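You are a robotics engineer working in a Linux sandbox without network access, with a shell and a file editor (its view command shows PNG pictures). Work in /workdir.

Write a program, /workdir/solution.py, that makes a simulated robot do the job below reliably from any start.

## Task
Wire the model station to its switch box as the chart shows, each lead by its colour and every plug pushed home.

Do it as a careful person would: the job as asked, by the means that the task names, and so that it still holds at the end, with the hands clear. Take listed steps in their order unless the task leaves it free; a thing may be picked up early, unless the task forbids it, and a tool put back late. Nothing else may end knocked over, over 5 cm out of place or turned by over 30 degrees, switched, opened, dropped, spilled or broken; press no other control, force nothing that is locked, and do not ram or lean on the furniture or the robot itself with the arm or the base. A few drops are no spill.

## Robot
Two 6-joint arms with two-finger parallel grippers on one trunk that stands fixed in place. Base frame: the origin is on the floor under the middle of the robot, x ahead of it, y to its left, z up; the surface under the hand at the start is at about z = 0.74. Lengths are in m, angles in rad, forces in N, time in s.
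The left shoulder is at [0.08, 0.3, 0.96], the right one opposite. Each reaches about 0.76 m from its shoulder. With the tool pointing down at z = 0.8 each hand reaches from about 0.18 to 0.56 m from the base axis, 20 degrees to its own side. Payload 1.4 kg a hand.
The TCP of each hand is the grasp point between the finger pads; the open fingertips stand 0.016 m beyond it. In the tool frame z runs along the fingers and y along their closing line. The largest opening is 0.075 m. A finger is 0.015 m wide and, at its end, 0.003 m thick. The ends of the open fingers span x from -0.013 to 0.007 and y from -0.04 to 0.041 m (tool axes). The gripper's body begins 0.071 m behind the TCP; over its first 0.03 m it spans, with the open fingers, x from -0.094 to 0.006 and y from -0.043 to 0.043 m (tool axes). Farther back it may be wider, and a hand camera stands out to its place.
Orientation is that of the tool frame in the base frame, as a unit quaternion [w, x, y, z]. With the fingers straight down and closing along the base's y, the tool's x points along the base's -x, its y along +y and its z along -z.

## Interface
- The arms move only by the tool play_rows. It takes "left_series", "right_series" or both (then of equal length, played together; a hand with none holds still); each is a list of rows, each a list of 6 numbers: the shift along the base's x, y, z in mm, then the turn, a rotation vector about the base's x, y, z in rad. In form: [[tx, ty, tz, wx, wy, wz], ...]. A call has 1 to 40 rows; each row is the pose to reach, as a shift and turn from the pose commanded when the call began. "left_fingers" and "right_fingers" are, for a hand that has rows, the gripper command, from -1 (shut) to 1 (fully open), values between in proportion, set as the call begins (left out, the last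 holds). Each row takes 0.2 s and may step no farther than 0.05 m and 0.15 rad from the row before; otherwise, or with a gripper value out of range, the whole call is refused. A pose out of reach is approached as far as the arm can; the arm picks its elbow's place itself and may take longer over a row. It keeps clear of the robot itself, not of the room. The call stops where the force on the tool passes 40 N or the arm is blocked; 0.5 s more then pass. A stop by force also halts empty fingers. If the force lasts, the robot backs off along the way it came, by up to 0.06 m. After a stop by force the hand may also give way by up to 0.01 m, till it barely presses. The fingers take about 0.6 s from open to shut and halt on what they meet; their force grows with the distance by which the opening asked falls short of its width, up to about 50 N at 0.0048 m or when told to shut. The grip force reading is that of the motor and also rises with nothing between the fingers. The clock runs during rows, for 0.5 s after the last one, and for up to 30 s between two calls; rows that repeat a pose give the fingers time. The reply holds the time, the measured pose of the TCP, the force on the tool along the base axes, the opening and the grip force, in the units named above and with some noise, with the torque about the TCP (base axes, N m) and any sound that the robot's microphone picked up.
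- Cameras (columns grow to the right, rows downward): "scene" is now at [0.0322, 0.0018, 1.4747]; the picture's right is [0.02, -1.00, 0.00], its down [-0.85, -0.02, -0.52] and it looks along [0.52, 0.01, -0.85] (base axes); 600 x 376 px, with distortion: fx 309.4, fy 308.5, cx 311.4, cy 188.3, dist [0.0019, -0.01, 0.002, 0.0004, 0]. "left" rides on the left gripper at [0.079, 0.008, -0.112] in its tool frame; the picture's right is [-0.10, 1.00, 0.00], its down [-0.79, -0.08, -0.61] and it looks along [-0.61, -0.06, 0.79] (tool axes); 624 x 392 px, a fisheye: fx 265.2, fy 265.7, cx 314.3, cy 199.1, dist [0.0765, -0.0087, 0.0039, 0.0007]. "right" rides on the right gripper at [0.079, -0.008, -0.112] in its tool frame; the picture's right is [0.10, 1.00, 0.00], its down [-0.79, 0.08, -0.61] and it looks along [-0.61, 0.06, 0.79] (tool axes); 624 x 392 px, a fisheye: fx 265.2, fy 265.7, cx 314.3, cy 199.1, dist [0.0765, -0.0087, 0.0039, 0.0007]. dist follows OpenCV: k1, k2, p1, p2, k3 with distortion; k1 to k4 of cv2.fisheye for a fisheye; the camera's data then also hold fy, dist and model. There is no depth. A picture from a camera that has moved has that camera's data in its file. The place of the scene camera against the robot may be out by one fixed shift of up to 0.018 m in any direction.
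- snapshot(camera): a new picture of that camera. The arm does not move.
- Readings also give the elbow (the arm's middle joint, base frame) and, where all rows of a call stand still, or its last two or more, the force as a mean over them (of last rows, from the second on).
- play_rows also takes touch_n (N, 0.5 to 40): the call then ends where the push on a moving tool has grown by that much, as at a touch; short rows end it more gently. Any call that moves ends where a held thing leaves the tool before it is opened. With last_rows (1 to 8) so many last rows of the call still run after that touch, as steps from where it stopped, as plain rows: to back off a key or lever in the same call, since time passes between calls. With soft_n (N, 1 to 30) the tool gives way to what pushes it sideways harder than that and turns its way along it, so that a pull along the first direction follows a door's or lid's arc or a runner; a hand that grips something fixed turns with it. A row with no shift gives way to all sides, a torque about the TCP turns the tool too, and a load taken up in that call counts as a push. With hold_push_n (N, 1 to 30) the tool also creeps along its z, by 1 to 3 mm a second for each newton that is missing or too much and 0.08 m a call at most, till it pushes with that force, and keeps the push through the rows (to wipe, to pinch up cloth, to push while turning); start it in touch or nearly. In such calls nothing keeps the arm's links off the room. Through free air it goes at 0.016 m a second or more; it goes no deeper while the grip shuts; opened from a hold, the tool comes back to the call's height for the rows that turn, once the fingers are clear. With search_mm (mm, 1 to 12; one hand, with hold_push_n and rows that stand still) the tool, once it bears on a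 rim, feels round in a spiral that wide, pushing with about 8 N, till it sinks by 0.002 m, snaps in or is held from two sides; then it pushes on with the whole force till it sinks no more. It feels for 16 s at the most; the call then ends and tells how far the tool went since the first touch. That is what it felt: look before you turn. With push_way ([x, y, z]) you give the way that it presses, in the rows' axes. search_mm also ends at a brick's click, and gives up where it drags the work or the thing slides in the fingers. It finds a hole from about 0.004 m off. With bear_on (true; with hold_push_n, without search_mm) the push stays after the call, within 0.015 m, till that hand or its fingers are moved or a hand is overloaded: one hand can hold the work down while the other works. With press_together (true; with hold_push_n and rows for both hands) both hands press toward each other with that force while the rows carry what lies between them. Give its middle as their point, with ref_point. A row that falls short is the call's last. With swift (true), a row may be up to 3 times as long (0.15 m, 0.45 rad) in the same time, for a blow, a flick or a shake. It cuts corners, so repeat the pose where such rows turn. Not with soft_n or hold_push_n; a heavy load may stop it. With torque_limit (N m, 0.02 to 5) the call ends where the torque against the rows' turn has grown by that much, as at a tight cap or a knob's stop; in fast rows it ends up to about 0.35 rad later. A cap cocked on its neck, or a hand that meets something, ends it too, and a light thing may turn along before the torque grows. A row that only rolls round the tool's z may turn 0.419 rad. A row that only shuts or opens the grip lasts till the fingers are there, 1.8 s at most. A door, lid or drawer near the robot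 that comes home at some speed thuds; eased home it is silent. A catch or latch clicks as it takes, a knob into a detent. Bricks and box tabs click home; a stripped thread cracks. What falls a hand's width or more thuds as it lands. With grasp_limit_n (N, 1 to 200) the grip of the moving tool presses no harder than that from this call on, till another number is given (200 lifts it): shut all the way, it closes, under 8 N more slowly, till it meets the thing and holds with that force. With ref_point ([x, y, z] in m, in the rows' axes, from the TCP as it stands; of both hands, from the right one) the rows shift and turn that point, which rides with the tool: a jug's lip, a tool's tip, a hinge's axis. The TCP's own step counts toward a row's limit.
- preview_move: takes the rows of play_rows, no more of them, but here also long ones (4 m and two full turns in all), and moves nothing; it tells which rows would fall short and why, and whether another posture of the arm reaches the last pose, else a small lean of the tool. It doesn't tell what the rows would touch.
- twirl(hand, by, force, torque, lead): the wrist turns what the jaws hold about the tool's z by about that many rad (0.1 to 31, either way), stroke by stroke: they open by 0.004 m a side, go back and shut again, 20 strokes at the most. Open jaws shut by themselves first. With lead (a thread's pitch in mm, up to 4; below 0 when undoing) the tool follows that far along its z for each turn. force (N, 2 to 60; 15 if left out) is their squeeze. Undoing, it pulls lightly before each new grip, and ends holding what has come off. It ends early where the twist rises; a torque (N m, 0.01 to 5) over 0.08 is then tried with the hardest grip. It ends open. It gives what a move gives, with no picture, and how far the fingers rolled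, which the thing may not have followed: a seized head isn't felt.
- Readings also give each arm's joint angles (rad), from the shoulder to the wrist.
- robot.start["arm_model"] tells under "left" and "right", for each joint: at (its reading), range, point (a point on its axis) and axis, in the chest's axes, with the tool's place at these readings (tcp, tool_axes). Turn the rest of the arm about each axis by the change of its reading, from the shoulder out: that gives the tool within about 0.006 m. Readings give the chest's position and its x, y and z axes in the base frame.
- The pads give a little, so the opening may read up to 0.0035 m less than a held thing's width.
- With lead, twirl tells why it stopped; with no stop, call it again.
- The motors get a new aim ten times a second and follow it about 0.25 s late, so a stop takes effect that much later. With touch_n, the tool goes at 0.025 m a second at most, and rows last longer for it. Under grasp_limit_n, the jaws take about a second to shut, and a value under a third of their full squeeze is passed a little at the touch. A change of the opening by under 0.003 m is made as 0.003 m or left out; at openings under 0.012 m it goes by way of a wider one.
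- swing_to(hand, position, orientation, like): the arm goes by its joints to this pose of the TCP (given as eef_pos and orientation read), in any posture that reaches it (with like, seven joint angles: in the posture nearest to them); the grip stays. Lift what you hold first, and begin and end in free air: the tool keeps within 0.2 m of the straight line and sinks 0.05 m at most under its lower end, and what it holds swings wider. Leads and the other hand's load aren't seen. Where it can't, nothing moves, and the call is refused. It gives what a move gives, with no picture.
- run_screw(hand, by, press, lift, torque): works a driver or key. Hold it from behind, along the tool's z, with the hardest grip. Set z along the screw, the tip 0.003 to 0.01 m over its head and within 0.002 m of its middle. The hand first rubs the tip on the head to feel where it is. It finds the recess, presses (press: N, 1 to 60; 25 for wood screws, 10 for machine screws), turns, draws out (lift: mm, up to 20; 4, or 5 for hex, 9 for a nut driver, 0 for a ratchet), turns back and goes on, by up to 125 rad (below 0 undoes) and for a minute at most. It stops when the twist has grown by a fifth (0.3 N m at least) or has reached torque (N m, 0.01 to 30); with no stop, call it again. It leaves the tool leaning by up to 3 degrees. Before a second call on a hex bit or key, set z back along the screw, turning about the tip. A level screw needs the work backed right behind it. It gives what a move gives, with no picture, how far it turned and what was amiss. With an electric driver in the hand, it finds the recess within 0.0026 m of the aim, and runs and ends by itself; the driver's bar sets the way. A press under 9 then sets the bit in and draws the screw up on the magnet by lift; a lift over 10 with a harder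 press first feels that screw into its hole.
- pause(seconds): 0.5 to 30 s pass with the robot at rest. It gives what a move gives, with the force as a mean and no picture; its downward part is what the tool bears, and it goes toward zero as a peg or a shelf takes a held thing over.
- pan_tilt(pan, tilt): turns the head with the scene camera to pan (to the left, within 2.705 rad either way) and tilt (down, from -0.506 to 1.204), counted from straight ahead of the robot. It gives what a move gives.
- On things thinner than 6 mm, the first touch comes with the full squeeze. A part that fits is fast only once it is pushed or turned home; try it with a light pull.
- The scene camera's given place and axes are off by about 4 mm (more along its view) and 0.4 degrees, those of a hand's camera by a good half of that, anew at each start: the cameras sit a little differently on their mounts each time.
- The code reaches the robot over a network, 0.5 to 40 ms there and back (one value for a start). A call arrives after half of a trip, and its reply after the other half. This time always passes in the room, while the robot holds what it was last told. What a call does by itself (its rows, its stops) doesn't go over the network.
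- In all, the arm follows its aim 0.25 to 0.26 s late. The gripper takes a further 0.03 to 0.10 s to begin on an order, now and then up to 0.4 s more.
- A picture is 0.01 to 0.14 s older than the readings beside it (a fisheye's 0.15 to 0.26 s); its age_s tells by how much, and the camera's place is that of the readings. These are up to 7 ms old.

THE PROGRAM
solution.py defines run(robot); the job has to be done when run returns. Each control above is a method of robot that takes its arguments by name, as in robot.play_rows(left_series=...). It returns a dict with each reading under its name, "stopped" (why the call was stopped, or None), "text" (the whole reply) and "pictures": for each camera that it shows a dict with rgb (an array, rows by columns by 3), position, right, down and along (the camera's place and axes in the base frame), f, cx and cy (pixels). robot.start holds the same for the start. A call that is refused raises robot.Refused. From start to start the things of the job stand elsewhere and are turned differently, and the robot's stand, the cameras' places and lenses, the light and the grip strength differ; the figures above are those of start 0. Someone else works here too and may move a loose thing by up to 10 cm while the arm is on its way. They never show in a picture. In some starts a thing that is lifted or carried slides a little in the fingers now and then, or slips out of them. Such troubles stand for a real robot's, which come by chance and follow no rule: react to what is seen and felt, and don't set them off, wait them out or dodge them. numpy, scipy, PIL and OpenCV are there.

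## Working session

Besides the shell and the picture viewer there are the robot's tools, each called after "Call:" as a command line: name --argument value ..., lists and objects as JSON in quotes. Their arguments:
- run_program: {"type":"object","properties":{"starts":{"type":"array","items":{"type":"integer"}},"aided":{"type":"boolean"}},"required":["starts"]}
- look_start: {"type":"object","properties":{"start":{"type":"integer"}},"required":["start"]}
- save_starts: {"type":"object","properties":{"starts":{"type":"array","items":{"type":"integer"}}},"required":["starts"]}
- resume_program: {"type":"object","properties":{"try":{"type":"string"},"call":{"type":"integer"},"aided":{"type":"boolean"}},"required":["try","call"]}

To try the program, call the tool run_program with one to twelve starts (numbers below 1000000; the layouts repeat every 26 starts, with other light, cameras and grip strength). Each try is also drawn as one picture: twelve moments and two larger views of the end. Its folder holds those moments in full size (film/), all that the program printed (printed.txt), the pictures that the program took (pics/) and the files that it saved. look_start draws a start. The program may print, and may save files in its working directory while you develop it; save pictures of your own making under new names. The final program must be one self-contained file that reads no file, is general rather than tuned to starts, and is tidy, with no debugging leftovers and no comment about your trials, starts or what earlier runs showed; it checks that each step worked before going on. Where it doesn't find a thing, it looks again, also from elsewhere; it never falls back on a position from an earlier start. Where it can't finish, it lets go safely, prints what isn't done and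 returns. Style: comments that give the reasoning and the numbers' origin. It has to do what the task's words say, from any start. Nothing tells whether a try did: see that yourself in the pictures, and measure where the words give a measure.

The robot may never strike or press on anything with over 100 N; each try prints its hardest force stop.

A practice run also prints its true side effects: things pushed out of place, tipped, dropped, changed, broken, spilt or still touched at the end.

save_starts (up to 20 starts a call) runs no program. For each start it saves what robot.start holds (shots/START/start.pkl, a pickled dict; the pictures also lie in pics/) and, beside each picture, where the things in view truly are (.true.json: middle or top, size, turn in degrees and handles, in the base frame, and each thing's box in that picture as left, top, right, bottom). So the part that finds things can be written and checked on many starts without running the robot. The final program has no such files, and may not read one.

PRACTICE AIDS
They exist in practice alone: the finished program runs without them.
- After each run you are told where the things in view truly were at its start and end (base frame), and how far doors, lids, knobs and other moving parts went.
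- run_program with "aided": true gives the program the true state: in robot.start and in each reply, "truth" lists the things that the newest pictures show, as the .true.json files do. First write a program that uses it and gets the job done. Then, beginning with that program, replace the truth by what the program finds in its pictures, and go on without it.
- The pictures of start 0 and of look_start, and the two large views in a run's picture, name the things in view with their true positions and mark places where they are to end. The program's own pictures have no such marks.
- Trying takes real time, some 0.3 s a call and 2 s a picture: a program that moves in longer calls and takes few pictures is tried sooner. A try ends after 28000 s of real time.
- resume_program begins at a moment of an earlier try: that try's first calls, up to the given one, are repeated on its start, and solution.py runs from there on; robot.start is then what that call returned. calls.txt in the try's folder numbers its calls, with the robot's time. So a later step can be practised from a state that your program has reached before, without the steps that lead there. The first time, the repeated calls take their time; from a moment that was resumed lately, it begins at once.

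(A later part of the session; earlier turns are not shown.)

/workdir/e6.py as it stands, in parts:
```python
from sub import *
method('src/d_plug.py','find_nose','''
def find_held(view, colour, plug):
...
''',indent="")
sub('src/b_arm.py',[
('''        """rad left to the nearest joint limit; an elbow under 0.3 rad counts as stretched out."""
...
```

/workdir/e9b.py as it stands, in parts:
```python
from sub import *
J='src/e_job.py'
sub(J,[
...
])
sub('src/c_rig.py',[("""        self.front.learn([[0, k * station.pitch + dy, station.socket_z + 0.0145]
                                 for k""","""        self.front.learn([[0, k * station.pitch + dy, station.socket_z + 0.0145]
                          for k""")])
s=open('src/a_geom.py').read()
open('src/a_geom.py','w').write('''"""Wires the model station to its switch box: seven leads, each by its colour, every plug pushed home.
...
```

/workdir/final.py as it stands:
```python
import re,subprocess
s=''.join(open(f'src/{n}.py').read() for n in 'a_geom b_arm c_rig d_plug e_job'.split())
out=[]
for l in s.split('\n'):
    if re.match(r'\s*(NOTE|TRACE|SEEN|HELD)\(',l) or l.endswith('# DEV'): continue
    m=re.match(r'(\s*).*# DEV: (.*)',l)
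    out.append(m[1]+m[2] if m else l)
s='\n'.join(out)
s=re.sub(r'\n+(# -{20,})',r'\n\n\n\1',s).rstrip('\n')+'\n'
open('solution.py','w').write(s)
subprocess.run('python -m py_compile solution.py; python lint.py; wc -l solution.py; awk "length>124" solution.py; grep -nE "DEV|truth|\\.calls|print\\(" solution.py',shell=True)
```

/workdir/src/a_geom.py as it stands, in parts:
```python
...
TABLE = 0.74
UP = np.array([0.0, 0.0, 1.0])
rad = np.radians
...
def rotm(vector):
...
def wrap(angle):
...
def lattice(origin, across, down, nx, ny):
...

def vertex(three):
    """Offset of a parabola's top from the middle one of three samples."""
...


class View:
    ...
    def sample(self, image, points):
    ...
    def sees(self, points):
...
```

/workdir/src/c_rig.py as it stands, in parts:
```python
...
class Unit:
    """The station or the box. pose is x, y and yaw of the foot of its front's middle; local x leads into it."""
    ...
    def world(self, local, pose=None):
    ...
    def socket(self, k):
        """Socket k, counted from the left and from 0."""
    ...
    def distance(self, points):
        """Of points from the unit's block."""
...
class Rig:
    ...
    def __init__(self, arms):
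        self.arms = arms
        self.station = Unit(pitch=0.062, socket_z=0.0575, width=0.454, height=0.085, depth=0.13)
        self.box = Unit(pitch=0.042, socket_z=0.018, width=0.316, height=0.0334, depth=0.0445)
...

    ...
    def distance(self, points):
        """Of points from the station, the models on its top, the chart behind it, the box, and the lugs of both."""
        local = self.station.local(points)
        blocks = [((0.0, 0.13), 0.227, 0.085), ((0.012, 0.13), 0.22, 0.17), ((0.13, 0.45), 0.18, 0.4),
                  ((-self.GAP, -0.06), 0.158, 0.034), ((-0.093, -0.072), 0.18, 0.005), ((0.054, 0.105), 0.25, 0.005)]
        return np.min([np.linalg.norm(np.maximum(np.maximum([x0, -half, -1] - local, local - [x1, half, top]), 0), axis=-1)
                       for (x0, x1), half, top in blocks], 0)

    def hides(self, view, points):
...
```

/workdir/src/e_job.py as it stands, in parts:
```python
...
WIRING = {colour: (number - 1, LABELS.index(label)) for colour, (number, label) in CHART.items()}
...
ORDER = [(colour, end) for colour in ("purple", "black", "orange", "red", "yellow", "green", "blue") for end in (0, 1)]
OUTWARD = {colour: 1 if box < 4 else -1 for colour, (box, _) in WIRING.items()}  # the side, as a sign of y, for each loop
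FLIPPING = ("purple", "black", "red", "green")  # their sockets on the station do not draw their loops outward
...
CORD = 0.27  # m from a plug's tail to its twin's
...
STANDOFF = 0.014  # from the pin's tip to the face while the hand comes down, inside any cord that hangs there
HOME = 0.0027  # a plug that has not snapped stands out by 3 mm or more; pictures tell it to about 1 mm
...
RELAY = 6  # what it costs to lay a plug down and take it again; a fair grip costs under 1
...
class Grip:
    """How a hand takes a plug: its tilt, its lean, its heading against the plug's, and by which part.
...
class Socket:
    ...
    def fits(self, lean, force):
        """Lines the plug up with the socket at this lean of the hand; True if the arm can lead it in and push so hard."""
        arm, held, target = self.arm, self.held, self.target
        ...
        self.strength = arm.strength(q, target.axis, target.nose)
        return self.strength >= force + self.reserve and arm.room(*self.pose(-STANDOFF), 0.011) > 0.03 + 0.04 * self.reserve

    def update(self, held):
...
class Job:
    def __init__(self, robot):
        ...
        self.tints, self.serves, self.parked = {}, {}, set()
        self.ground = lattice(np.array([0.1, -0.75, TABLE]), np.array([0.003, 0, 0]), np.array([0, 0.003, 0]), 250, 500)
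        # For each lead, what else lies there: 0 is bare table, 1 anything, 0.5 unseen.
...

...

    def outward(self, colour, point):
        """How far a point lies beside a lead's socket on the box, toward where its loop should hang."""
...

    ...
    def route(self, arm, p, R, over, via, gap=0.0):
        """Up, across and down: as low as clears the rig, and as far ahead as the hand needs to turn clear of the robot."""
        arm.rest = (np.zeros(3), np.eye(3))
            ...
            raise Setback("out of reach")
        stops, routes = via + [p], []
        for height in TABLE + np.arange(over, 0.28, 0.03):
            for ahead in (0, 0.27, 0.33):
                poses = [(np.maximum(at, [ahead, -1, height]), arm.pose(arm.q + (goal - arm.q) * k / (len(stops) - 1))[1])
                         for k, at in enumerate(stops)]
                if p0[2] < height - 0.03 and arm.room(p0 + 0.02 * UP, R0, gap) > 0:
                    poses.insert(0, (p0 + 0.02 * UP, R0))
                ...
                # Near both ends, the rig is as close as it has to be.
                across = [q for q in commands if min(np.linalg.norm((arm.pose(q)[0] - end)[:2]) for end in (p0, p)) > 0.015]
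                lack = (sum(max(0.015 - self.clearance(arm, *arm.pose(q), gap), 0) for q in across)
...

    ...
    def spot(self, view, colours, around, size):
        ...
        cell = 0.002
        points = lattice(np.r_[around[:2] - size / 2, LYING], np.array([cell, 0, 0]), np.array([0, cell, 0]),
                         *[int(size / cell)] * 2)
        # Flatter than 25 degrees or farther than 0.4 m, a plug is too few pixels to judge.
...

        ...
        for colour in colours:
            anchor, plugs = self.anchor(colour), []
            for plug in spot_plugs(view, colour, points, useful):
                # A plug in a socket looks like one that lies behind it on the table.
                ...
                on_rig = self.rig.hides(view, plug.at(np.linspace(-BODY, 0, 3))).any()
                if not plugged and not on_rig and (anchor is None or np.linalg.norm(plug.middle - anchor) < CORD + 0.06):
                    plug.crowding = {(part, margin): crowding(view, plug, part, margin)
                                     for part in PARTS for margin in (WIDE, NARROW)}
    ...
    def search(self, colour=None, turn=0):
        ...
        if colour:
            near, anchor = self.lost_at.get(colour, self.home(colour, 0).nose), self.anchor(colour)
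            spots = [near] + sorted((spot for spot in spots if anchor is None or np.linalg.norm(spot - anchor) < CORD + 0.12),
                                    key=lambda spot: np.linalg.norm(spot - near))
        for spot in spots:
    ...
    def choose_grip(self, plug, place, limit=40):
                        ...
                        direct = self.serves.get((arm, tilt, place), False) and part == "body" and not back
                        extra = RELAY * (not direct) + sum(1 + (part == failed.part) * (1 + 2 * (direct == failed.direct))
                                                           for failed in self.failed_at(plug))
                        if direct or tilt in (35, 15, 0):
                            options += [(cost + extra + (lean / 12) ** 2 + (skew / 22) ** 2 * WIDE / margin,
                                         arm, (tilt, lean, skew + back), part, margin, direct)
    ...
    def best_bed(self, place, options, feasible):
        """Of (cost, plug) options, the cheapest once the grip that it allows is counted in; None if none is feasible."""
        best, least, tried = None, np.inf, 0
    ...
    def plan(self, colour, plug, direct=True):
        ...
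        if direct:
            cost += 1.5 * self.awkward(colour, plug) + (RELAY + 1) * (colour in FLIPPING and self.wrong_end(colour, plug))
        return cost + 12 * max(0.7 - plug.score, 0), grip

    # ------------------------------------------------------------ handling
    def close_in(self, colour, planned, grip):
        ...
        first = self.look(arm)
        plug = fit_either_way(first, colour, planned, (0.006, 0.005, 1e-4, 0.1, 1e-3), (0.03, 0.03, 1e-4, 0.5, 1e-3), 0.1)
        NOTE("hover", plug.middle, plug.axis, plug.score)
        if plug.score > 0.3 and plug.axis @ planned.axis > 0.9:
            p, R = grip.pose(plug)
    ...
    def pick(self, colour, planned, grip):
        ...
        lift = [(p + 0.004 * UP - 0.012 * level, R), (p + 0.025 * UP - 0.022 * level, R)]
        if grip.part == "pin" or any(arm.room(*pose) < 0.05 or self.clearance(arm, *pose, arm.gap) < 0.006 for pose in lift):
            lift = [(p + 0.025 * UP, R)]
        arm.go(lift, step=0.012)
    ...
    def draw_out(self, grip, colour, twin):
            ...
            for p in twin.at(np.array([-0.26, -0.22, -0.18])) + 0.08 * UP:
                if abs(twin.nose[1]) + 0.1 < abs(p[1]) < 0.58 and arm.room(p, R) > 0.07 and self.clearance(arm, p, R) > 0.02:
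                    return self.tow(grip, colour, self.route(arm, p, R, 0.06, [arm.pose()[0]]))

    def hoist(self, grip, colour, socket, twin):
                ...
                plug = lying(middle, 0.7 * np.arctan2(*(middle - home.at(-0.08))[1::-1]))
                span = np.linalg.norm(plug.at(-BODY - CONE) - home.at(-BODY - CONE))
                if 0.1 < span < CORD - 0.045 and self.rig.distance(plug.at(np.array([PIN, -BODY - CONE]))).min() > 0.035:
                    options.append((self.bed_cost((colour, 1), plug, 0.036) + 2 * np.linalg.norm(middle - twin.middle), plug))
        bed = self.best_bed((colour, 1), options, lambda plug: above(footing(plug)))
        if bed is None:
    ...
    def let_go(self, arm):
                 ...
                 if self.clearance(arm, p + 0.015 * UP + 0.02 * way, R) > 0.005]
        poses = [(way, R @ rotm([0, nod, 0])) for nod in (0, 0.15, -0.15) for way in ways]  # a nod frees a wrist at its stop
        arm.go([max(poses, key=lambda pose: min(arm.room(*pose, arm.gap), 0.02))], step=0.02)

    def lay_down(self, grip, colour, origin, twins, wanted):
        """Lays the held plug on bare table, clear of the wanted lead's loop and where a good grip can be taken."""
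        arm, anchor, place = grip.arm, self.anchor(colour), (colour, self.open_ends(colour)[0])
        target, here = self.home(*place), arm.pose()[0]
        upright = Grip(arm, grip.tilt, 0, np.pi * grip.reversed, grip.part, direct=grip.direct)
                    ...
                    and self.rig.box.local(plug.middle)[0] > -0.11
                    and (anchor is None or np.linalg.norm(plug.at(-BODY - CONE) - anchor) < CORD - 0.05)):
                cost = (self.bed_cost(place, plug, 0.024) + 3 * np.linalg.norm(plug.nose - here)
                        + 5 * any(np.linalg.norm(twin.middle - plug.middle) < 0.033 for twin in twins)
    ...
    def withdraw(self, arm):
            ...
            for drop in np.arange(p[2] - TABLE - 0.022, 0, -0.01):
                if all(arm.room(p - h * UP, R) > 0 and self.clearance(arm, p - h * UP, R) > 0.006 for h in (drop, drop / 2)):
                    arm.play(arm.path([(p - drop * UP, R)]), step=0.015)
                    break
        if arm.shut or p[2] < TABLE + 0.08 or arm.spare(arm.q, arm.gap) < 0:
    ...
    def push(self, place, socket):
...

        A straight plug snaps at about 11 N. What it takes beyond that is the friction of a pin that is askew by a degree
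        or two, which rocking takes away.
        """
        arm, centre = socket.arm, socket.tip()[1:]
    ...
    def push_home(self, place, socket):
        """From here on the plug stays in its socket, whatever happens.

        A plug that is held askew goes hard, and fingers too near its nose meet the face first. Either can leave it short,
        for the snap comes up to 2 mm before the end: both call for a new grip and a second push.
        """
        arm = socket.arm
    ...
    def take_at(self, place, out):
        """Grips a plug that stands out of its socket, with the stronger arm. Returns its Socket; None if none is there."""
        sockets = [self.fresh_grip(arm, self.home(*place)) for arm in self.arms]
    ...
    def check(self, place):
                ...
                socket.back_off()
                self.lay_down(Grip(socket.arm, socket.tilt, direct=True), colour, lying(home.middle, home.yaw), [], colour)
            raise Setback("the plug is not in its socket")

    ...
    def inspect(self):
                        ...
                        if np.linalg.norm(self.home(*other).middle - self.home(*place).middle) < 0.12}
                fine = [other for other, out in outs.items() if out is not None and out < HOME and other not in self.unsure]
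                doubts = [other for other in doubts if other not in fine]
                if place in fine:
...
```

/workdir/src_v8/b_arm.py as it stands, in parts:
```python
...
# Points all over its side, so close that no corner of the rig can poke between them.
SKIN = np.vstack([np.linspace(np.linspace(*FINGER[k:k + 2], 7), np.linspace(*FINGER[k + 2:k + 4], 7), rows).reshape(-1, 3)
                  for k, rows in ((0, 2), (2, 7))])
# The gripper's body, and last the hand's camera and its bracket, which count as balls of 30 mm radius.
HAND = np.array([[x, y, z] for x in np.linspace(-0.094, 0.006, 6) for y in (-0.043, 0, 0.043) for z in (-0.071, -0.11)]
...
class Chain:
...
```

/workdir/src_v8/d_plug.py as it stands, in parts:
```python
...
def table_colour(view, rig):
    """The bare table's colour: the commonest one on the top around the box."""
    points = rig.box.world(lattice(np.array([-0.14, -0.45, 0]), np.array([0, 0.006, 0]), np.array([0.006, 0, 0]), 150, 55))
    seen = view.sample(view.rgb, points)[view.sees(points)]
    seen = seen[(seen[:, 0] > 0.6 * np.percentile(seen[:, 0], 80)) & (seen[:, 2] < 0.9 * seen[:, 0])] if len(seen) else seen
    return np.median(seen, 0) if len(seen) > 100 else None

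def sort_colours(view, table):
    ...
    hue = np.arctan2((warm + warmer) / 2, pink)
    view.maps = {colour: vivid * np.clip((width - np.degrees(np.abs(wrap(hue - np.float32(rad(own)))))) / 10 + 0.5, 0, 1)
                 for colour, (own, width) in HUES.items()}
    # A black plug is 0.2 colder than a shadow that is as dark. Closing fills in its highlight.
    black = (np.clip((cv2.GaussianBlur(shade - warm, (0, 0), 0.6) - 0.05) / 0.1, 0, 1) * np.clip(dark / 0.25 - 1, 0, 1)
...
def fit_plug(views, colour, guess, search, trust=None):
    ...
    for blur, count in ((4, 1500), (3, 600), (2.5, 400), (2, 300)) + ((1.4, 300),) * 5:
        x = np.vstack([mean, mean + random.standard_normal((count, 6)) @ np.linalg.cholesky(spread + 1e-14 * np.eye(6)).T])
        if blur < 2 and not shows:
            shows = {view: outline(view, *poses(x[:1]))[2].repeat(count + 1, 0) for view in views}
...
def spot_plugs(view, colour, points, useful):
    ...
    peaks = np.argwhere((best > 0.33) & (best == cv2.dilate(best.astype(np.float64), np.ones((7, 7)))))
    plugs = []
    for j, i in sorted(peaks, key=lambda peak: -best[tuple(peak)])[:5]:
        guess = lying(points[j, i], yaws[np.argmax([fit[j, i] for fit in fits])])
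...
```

```bash
cd /workdir; cat > e9c.py <<'E'
from sub import *
sub('src/b_arm.py',[
("""SKIN = np.vstack([np.linspace(np.linspace(*FINGER[k:k + 2], 7), np.linspace(*FINGER[k + 2:k + 4], 7), rows).reshape(-1, 3)
                  for k, rows in ((0, 2), (2, 7))])
""","""SKIN = np.vstack([np.linspace(np.linspace(*FINGER[k:k + 2], 7), np.linspace(*FINGER[k + 2:k + 4], 7), rows)
                  for k, rows in ((0, 2), (2, 7))]).reshape(-1, 3)
""")])
sub('src/c_rig.py',[
("""        blocks = [((0.0, 0.13)""","""        # From and to in depth, half the width, and height, as measured in the hands' pictures.
        blocks = [((0.0, 0.13)"""),
("""        return np.min([np.linalg.norm(np.maximum(np.maximum([x0, -half, -1] - local, local - [x1, half, top]), 0), axis=-1)
                       for (x0, x1), half, top in blocks], 0)
""","""        outside = [np.maximum([x0, -half, -1] - local, local - [x1, half, top]) for (x0, x1), half, top in blocks]
        return np.linalg.norm(np.maximum(outside, 0), axis=-1).min(0)
"""),
("""        self.station = Unit(pitch""","""        # Measures taken from the hands' pictures.
        self.station = Unit(pitch"""),
])
sub('src/d_plug.py',[
("""    points = rig.box.world(lattice(np.array([-0.14, -0.45, 0]), np.array([0, 0.006, 0]), np.array([0.006, 0, 0]), 150, 55))
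    seen = view.sample(view.rgb, points)[view.sees(points)]
    seen = seen[(seen[:, 0] > 0.6 * np.percentile(seen[:, 0], 80)) & (seen[:, 2] < 0.9 * seen[:, 0])] if len(seen) else seen
""","""    points = rig.box.world(level_lattice([-0.14, -0.45, 0], 0.006, 55, 150))
    seen = view.sample(view.rgb, points)[view.sees(points)]
    if len(seen):  # it is light, and warmer than grey
        seen = seen[(seen[:, 0] > 0.6 * np.percentile(seen[:, 0], 80)) & (seen[:, 2] < 0.9 * seen[:, 0])]
"""),
("""    view.maps = {colour: vivid * np.clip((width - np.degrees(np.abs(wrap(hue - np.float32(rad(own)))))) / 10 + 0.5, 0, 1)
                 for colour, (own, width) in HUES.items()}
""","""    for colour, (own, width) in HUES.items():
        off = np.degrees(np.abs(wrap(hue - np.float32(rad(own)))))
        view.maps[colour] = vivid * np.clip((width - off) / 10 + 0.5, 0, 1)
"""),
("""        x = np.vstack([mean, mean + random.standard_normal((count, 6)) @ np.linalg.cholesky(spread + 1e-14 * np.eye(6)).T])
""","""        root = np.linalg.cholesky(spread + 1e-14 * np.eye(6))
        x = np.vstack([mean, mean + random.standard_normal((count, 6)) @ root.T])
"""),
])
sub('src/a_geom.py',[
("""def vertex(""","""def level_lattice(origin, cell, nx, ny):
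    return lattice(np.array(origin), np.array([cell, 0, 0]), np.array([0, cell, 0]), nx, ny)


def vertex(""")])
sub('src/e_job.py',[
("""lattice(np.array([0.1, -0.75, TABLE]), np.array([0.003, 0, 0]), np.array([0, 0.003, 0]), 250, 500)""","""level_lattice([0.1, -0.75, TABLE], 0.003, 250, 500)"""),
("""lattice(np.r_[around[:2] - size / 2, LYING], np.array([cell, 0, 0]), np.array([0, cell, 0]),
                         *[int(size / cell)] * 2)""","""level_lattice(np.r_[around[:2] - size / 2, LYING], cell, *[int(size / cell)] * 2)"""),
("""OUTWARD = {colour: 1 if box < 4 else -1 for colour, (box, _) in WIRING.items()}  # the side, as a sign of y, for each loop""",
 """OUTWARD = {colour: 1 if box < 4 else -1 for colour, (box, _) in WIRING.items()}  # each loop's side, as a sign of y"""),
('''"""Lines the plug up with the socket at this lean of the hand; True if the arm can lead it in and push so hard."""''',
 '''"""Lines the plug up at this lean of the hand; True if the arm can lead it in and push so hard."""'''),
("""        return self.strength >= force + self.reserve and arm.room(*self.pose(-STANDOFF), 0.011) > 0.03 + 0.04 * self.reserve
""","""        room = arm.room(*self.pose(-STANDOFF), 0.011)
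        return self.strength >= force + self.reserve and room > 0.03 + 0.04 * self.reserve
"""),
('''"""Up, across and down: as low as clears the rig, and as far ahead as the hand needs to turn clear of the robot."""''',
 '''"""Up, across and down: as low as clears the rig, and far enough ahead to turn clear of the robot."""'''),
("""        stops, routes = via + [p], []
""","""        stops, routes = via + [p], []
        turns = [arm.pose(q)[1] for q in np.linspace(arm.q, goal, len(stops))]
"""),
("""                poses = [(np.maximum(at, [ahead, -1, height]), arm.pose(arm.q + (goal - arm.q) * k / (len(stops) - 1))[1])
                         for k, at in enumerate(stops)]
""","""                poses = [(np.maximum(at, [ahead, -1, height]), turn) for at, turn in zip(stops, turns)]
"""),
("""[q for q in commands if min(np.linalg.norm((arm.pose(q)[0] - end)[:2]) for end in (p0, p)) > 0.015]""",
 """[q for q in commands if np.hypot(*(arm.pose(q)[0] - [p0, p]).T[:2]).min() > 0.015]"""),
("""                if not plugged and not on_rig and (anchor is None or np.linalg.norm(plug.middle - anchor) < CORD + 0.06):
""","""                if not plugged and not on_rig and self.within_cord(colour, plug.middle, 0.06):
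"""),
("""            anchor, plugs = self.anchor(colour), []
""","""            plugs = []
"""),
("""            near, anchor = self.lost_at.get(colour, self.home(colour, 0).nose), self.anchor(colour)
            spots = [near] + sorted((spot for spot in spots if anchor is None or np.linalg.norm(spot - anchor) < CORD + 0.12),
""","""            near = self.lost_at.get(colour, self.home(colour, 0).nose)
            spots = [near] + sorted((spot for spot in spots if self.within_cord(colour, spot, 0.12)),
"""),
("""                    and (anchor is None or np.linalg.norm(plug.at(-BODY - CONE) - anchor) < CORD - 0.05)):
""","""                    and self.within_cord(colour, plug.at(-BODY - CONE), -0.05)):
"""),
("""        arm, anchor, place = grip.arm, self.anchor(colour), (colour, self.open_ends(colour)[0])
""","""        arm, place = grip.arm, (colour, self.open_ends(colour)[0])
"""),
("""    def outward(self""",'''    def within_cord(self, colour, point, extra):
        """Whether a lead's free end could reach a point, were the cord longer by extra."""
        anchor = self.anchor(colour)
        return anchor is None or np.linalg.norm(point - anchor) < CORD + extra

    def outward(self'''),
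("""                        extra = RELAY * (not direct) + sum(1 + (part == failed.part) * (1 + 2 * (direct == failed.direct))
                                                           for failed in self.failed_at(plug))
""","""                        extra = RELAY * (not direct)
                        for failed in self.failed_at(plug):  # the more a grip is like one that failed, the worse
                            extra += 1 + (part == failed.part) * (1 + 2 * (direct == failed.direct))
"""),
('''"""Of (cost, plug) options, the cheapest once the grip that it allows is counted in; None if none is feasible."""''',
 '''"""The cheapest feasible of (cost, plug) options, with the grip that it allows counted in; or None."""'''),
("""            cost += 1.5 * self.awkward(colour, plug) + (RELAY + 1) * (colour in FLIPPING and self.wrong_end(colour, plug))
""","""            cost += 1.5 * self.awkward(colour, plug)
            cost += (RELAY + 1) * (colour in FLIPPING and self.wrong_end(colour, plug))
"""),
("""        plug = fit_either_way(first, colour, planned, (0.006, 0.005, 1e-4, 0.1, 1e-3), (0.03, 0.03, 1e-4, 0.5, 1e-3), 0.1)
""","""        plug = fit_either_way(first, colour, planned, (0.006, 0.005, 1e-4, 0.1, 1e-3), (0.03, 0.03, 1e-4, 0.5, 1e-3),
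                              bias=0.1)
"""),
("""        if grip.part == "pin" or any(arm.room(*pose) < 0.05 or self.clearance(arm, *pose, arm.gap) < 0.006 for pose in lift):
""","""        cramped = any(arm.room(*pose) < 0.05 or self.clearance(arm, *pose, arm.gap) < 0.006 for pose in lift)
        if cramped or grip.part == "pin":
"""),
("""                if abs(twin.nose[1]) + 0.1 < abs(p[1]) < 0.58 and arm.room(p, R) > 0.07 and self.clearance(arm, p, R) > 0.02:
""","""                outward = abs(twin.nose[1]) + 0.1 < abs(p[1]) < 0.58
                if outward and arm.room(p, R) > 0.07 and self.clearance(arm, p, R) > 0.02:
"""),
("""                span = np.linalg.norm(plug.at(-BODY - CONE) - home.at(-BODY - CONE))
                if 0.1 < span < CORD - 0.045 and self.rig.distance(plug.at(np.array([PIN, -BODY - CONE]))).min() > 0.035:
                    options.append((self.bed_cost((colour, 1), plug, 0.036) + 2 * np.linalg.norm(middle - twin.middle), plug))
""","""                ends = plug.at(np.array([PIN, -BODY - CONE]))
                span = np.linalg.norm(ends[1] - home.at(-BODY - CONE))
                if 0.1 < span < CORD - 0.045 and self.rig.distance(ends).min() > 0.035:
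                    cost = self.bed_cost((colour, 1), plug, 0.036) + 2 * np.linalg.norm(middle - twin.middle)
                    options.append((cost, plug))
"""),
("""        poses = [(way, R @ rotm([0, nod, 0])) for nod in (0, 0.15, -0.15) for way in ways]  # a nod frees a wrist at its stop
""","""        # A nod frees a wrist that is at its stop.
        poses = [(way, R @ rotm([0, nod, 0])) for nod in (0, 0.15, -0.15) for way in ways]
"""),
("""                if all(arm.room(p - h * UP, R) > 0 and self.clearance(arm, p - h * UP, R) > 0.006 for h in (drop, drop / 2)):
                    arm.play(arm.path([(p - drop * UP, R)]), step=0.015)
""","""                low = p - drop * UP
                if all(arm.room(at, R) > 0 and self.clearance(arm, at, R) > 0.006 for at in (low, (p + low) / 2)):
                    arm.play(arm.path([(low, R)]), step=0.015)
"""),
("""        A straight plug snaps at about 11 N. What it takes beyond that is the friction of a pin that is askew by a degree
        or two, which rocking takes away.
""","""        A straight plug snaps at about 11 N. What it takes beyond that is the friction of a pin that is askew by a
        degree or two, which rocking takes away.
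"""),
("""        \"\"\"From here on the plug stays in its socket, whatever happens.

        A plug that is held askew goes hard, and fingers too near its nose meet the face first. Either can leave it short,
        for the snap comes up to 2 mm before the end: both call for a new grip and a second push.
""","""        \"\"\"Pushes a plug home whose pin is in the hole, and lets go of it there whatever happens.

        A plug that is held askew goes hard, and fingers too near its nose meet the face first. Either can leave it
        short, for the snap comes up to 2 mm before the end: both call for a new grip and a second push.
"""),
('''"""Grips a plug that stands out of its socket, with the stronger arm. Returns its Socket; None if none is there."""''',
 '''"""Grips a plug that stands out of its socket, with the stronger arm. Returns None if none is there."""'''),
("""                self.lay_down(Grip(socket.arm, socket.tilt, direct=True), colour, lying(home.middle, home.yaw), [], colour)
""","""                grip = Grip(socket.arm, socket.tilt, direct=True)
                self.lay_down(grip, colour, lying(home.middle, home.yaw), [], colour)
"""),
("""                fine = [other for other, out in outs.items() if out is not None and out < HOME and other not in self.unsure]
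""","""                fine = {other for other, out in outs.items() if out is not None and out < HOME} - self.unsure
"""),
])
E
python e9c.py; python final.py | grep -v unused; awk 'length>120{print NR": "$0}' solution.py; mkdir -p src_v9; cp src/[a-ez]_*.py src/y_dev.py src_v9/; cp solution.py final_v9.py
```

```text
never used: []
2010 solution.py
1884:        print(f"{describe(place)}: {setback}" if place else setback)
2006:        print("Not done: " + "; ".join(missing) if missing else "All plugs are home.")
```

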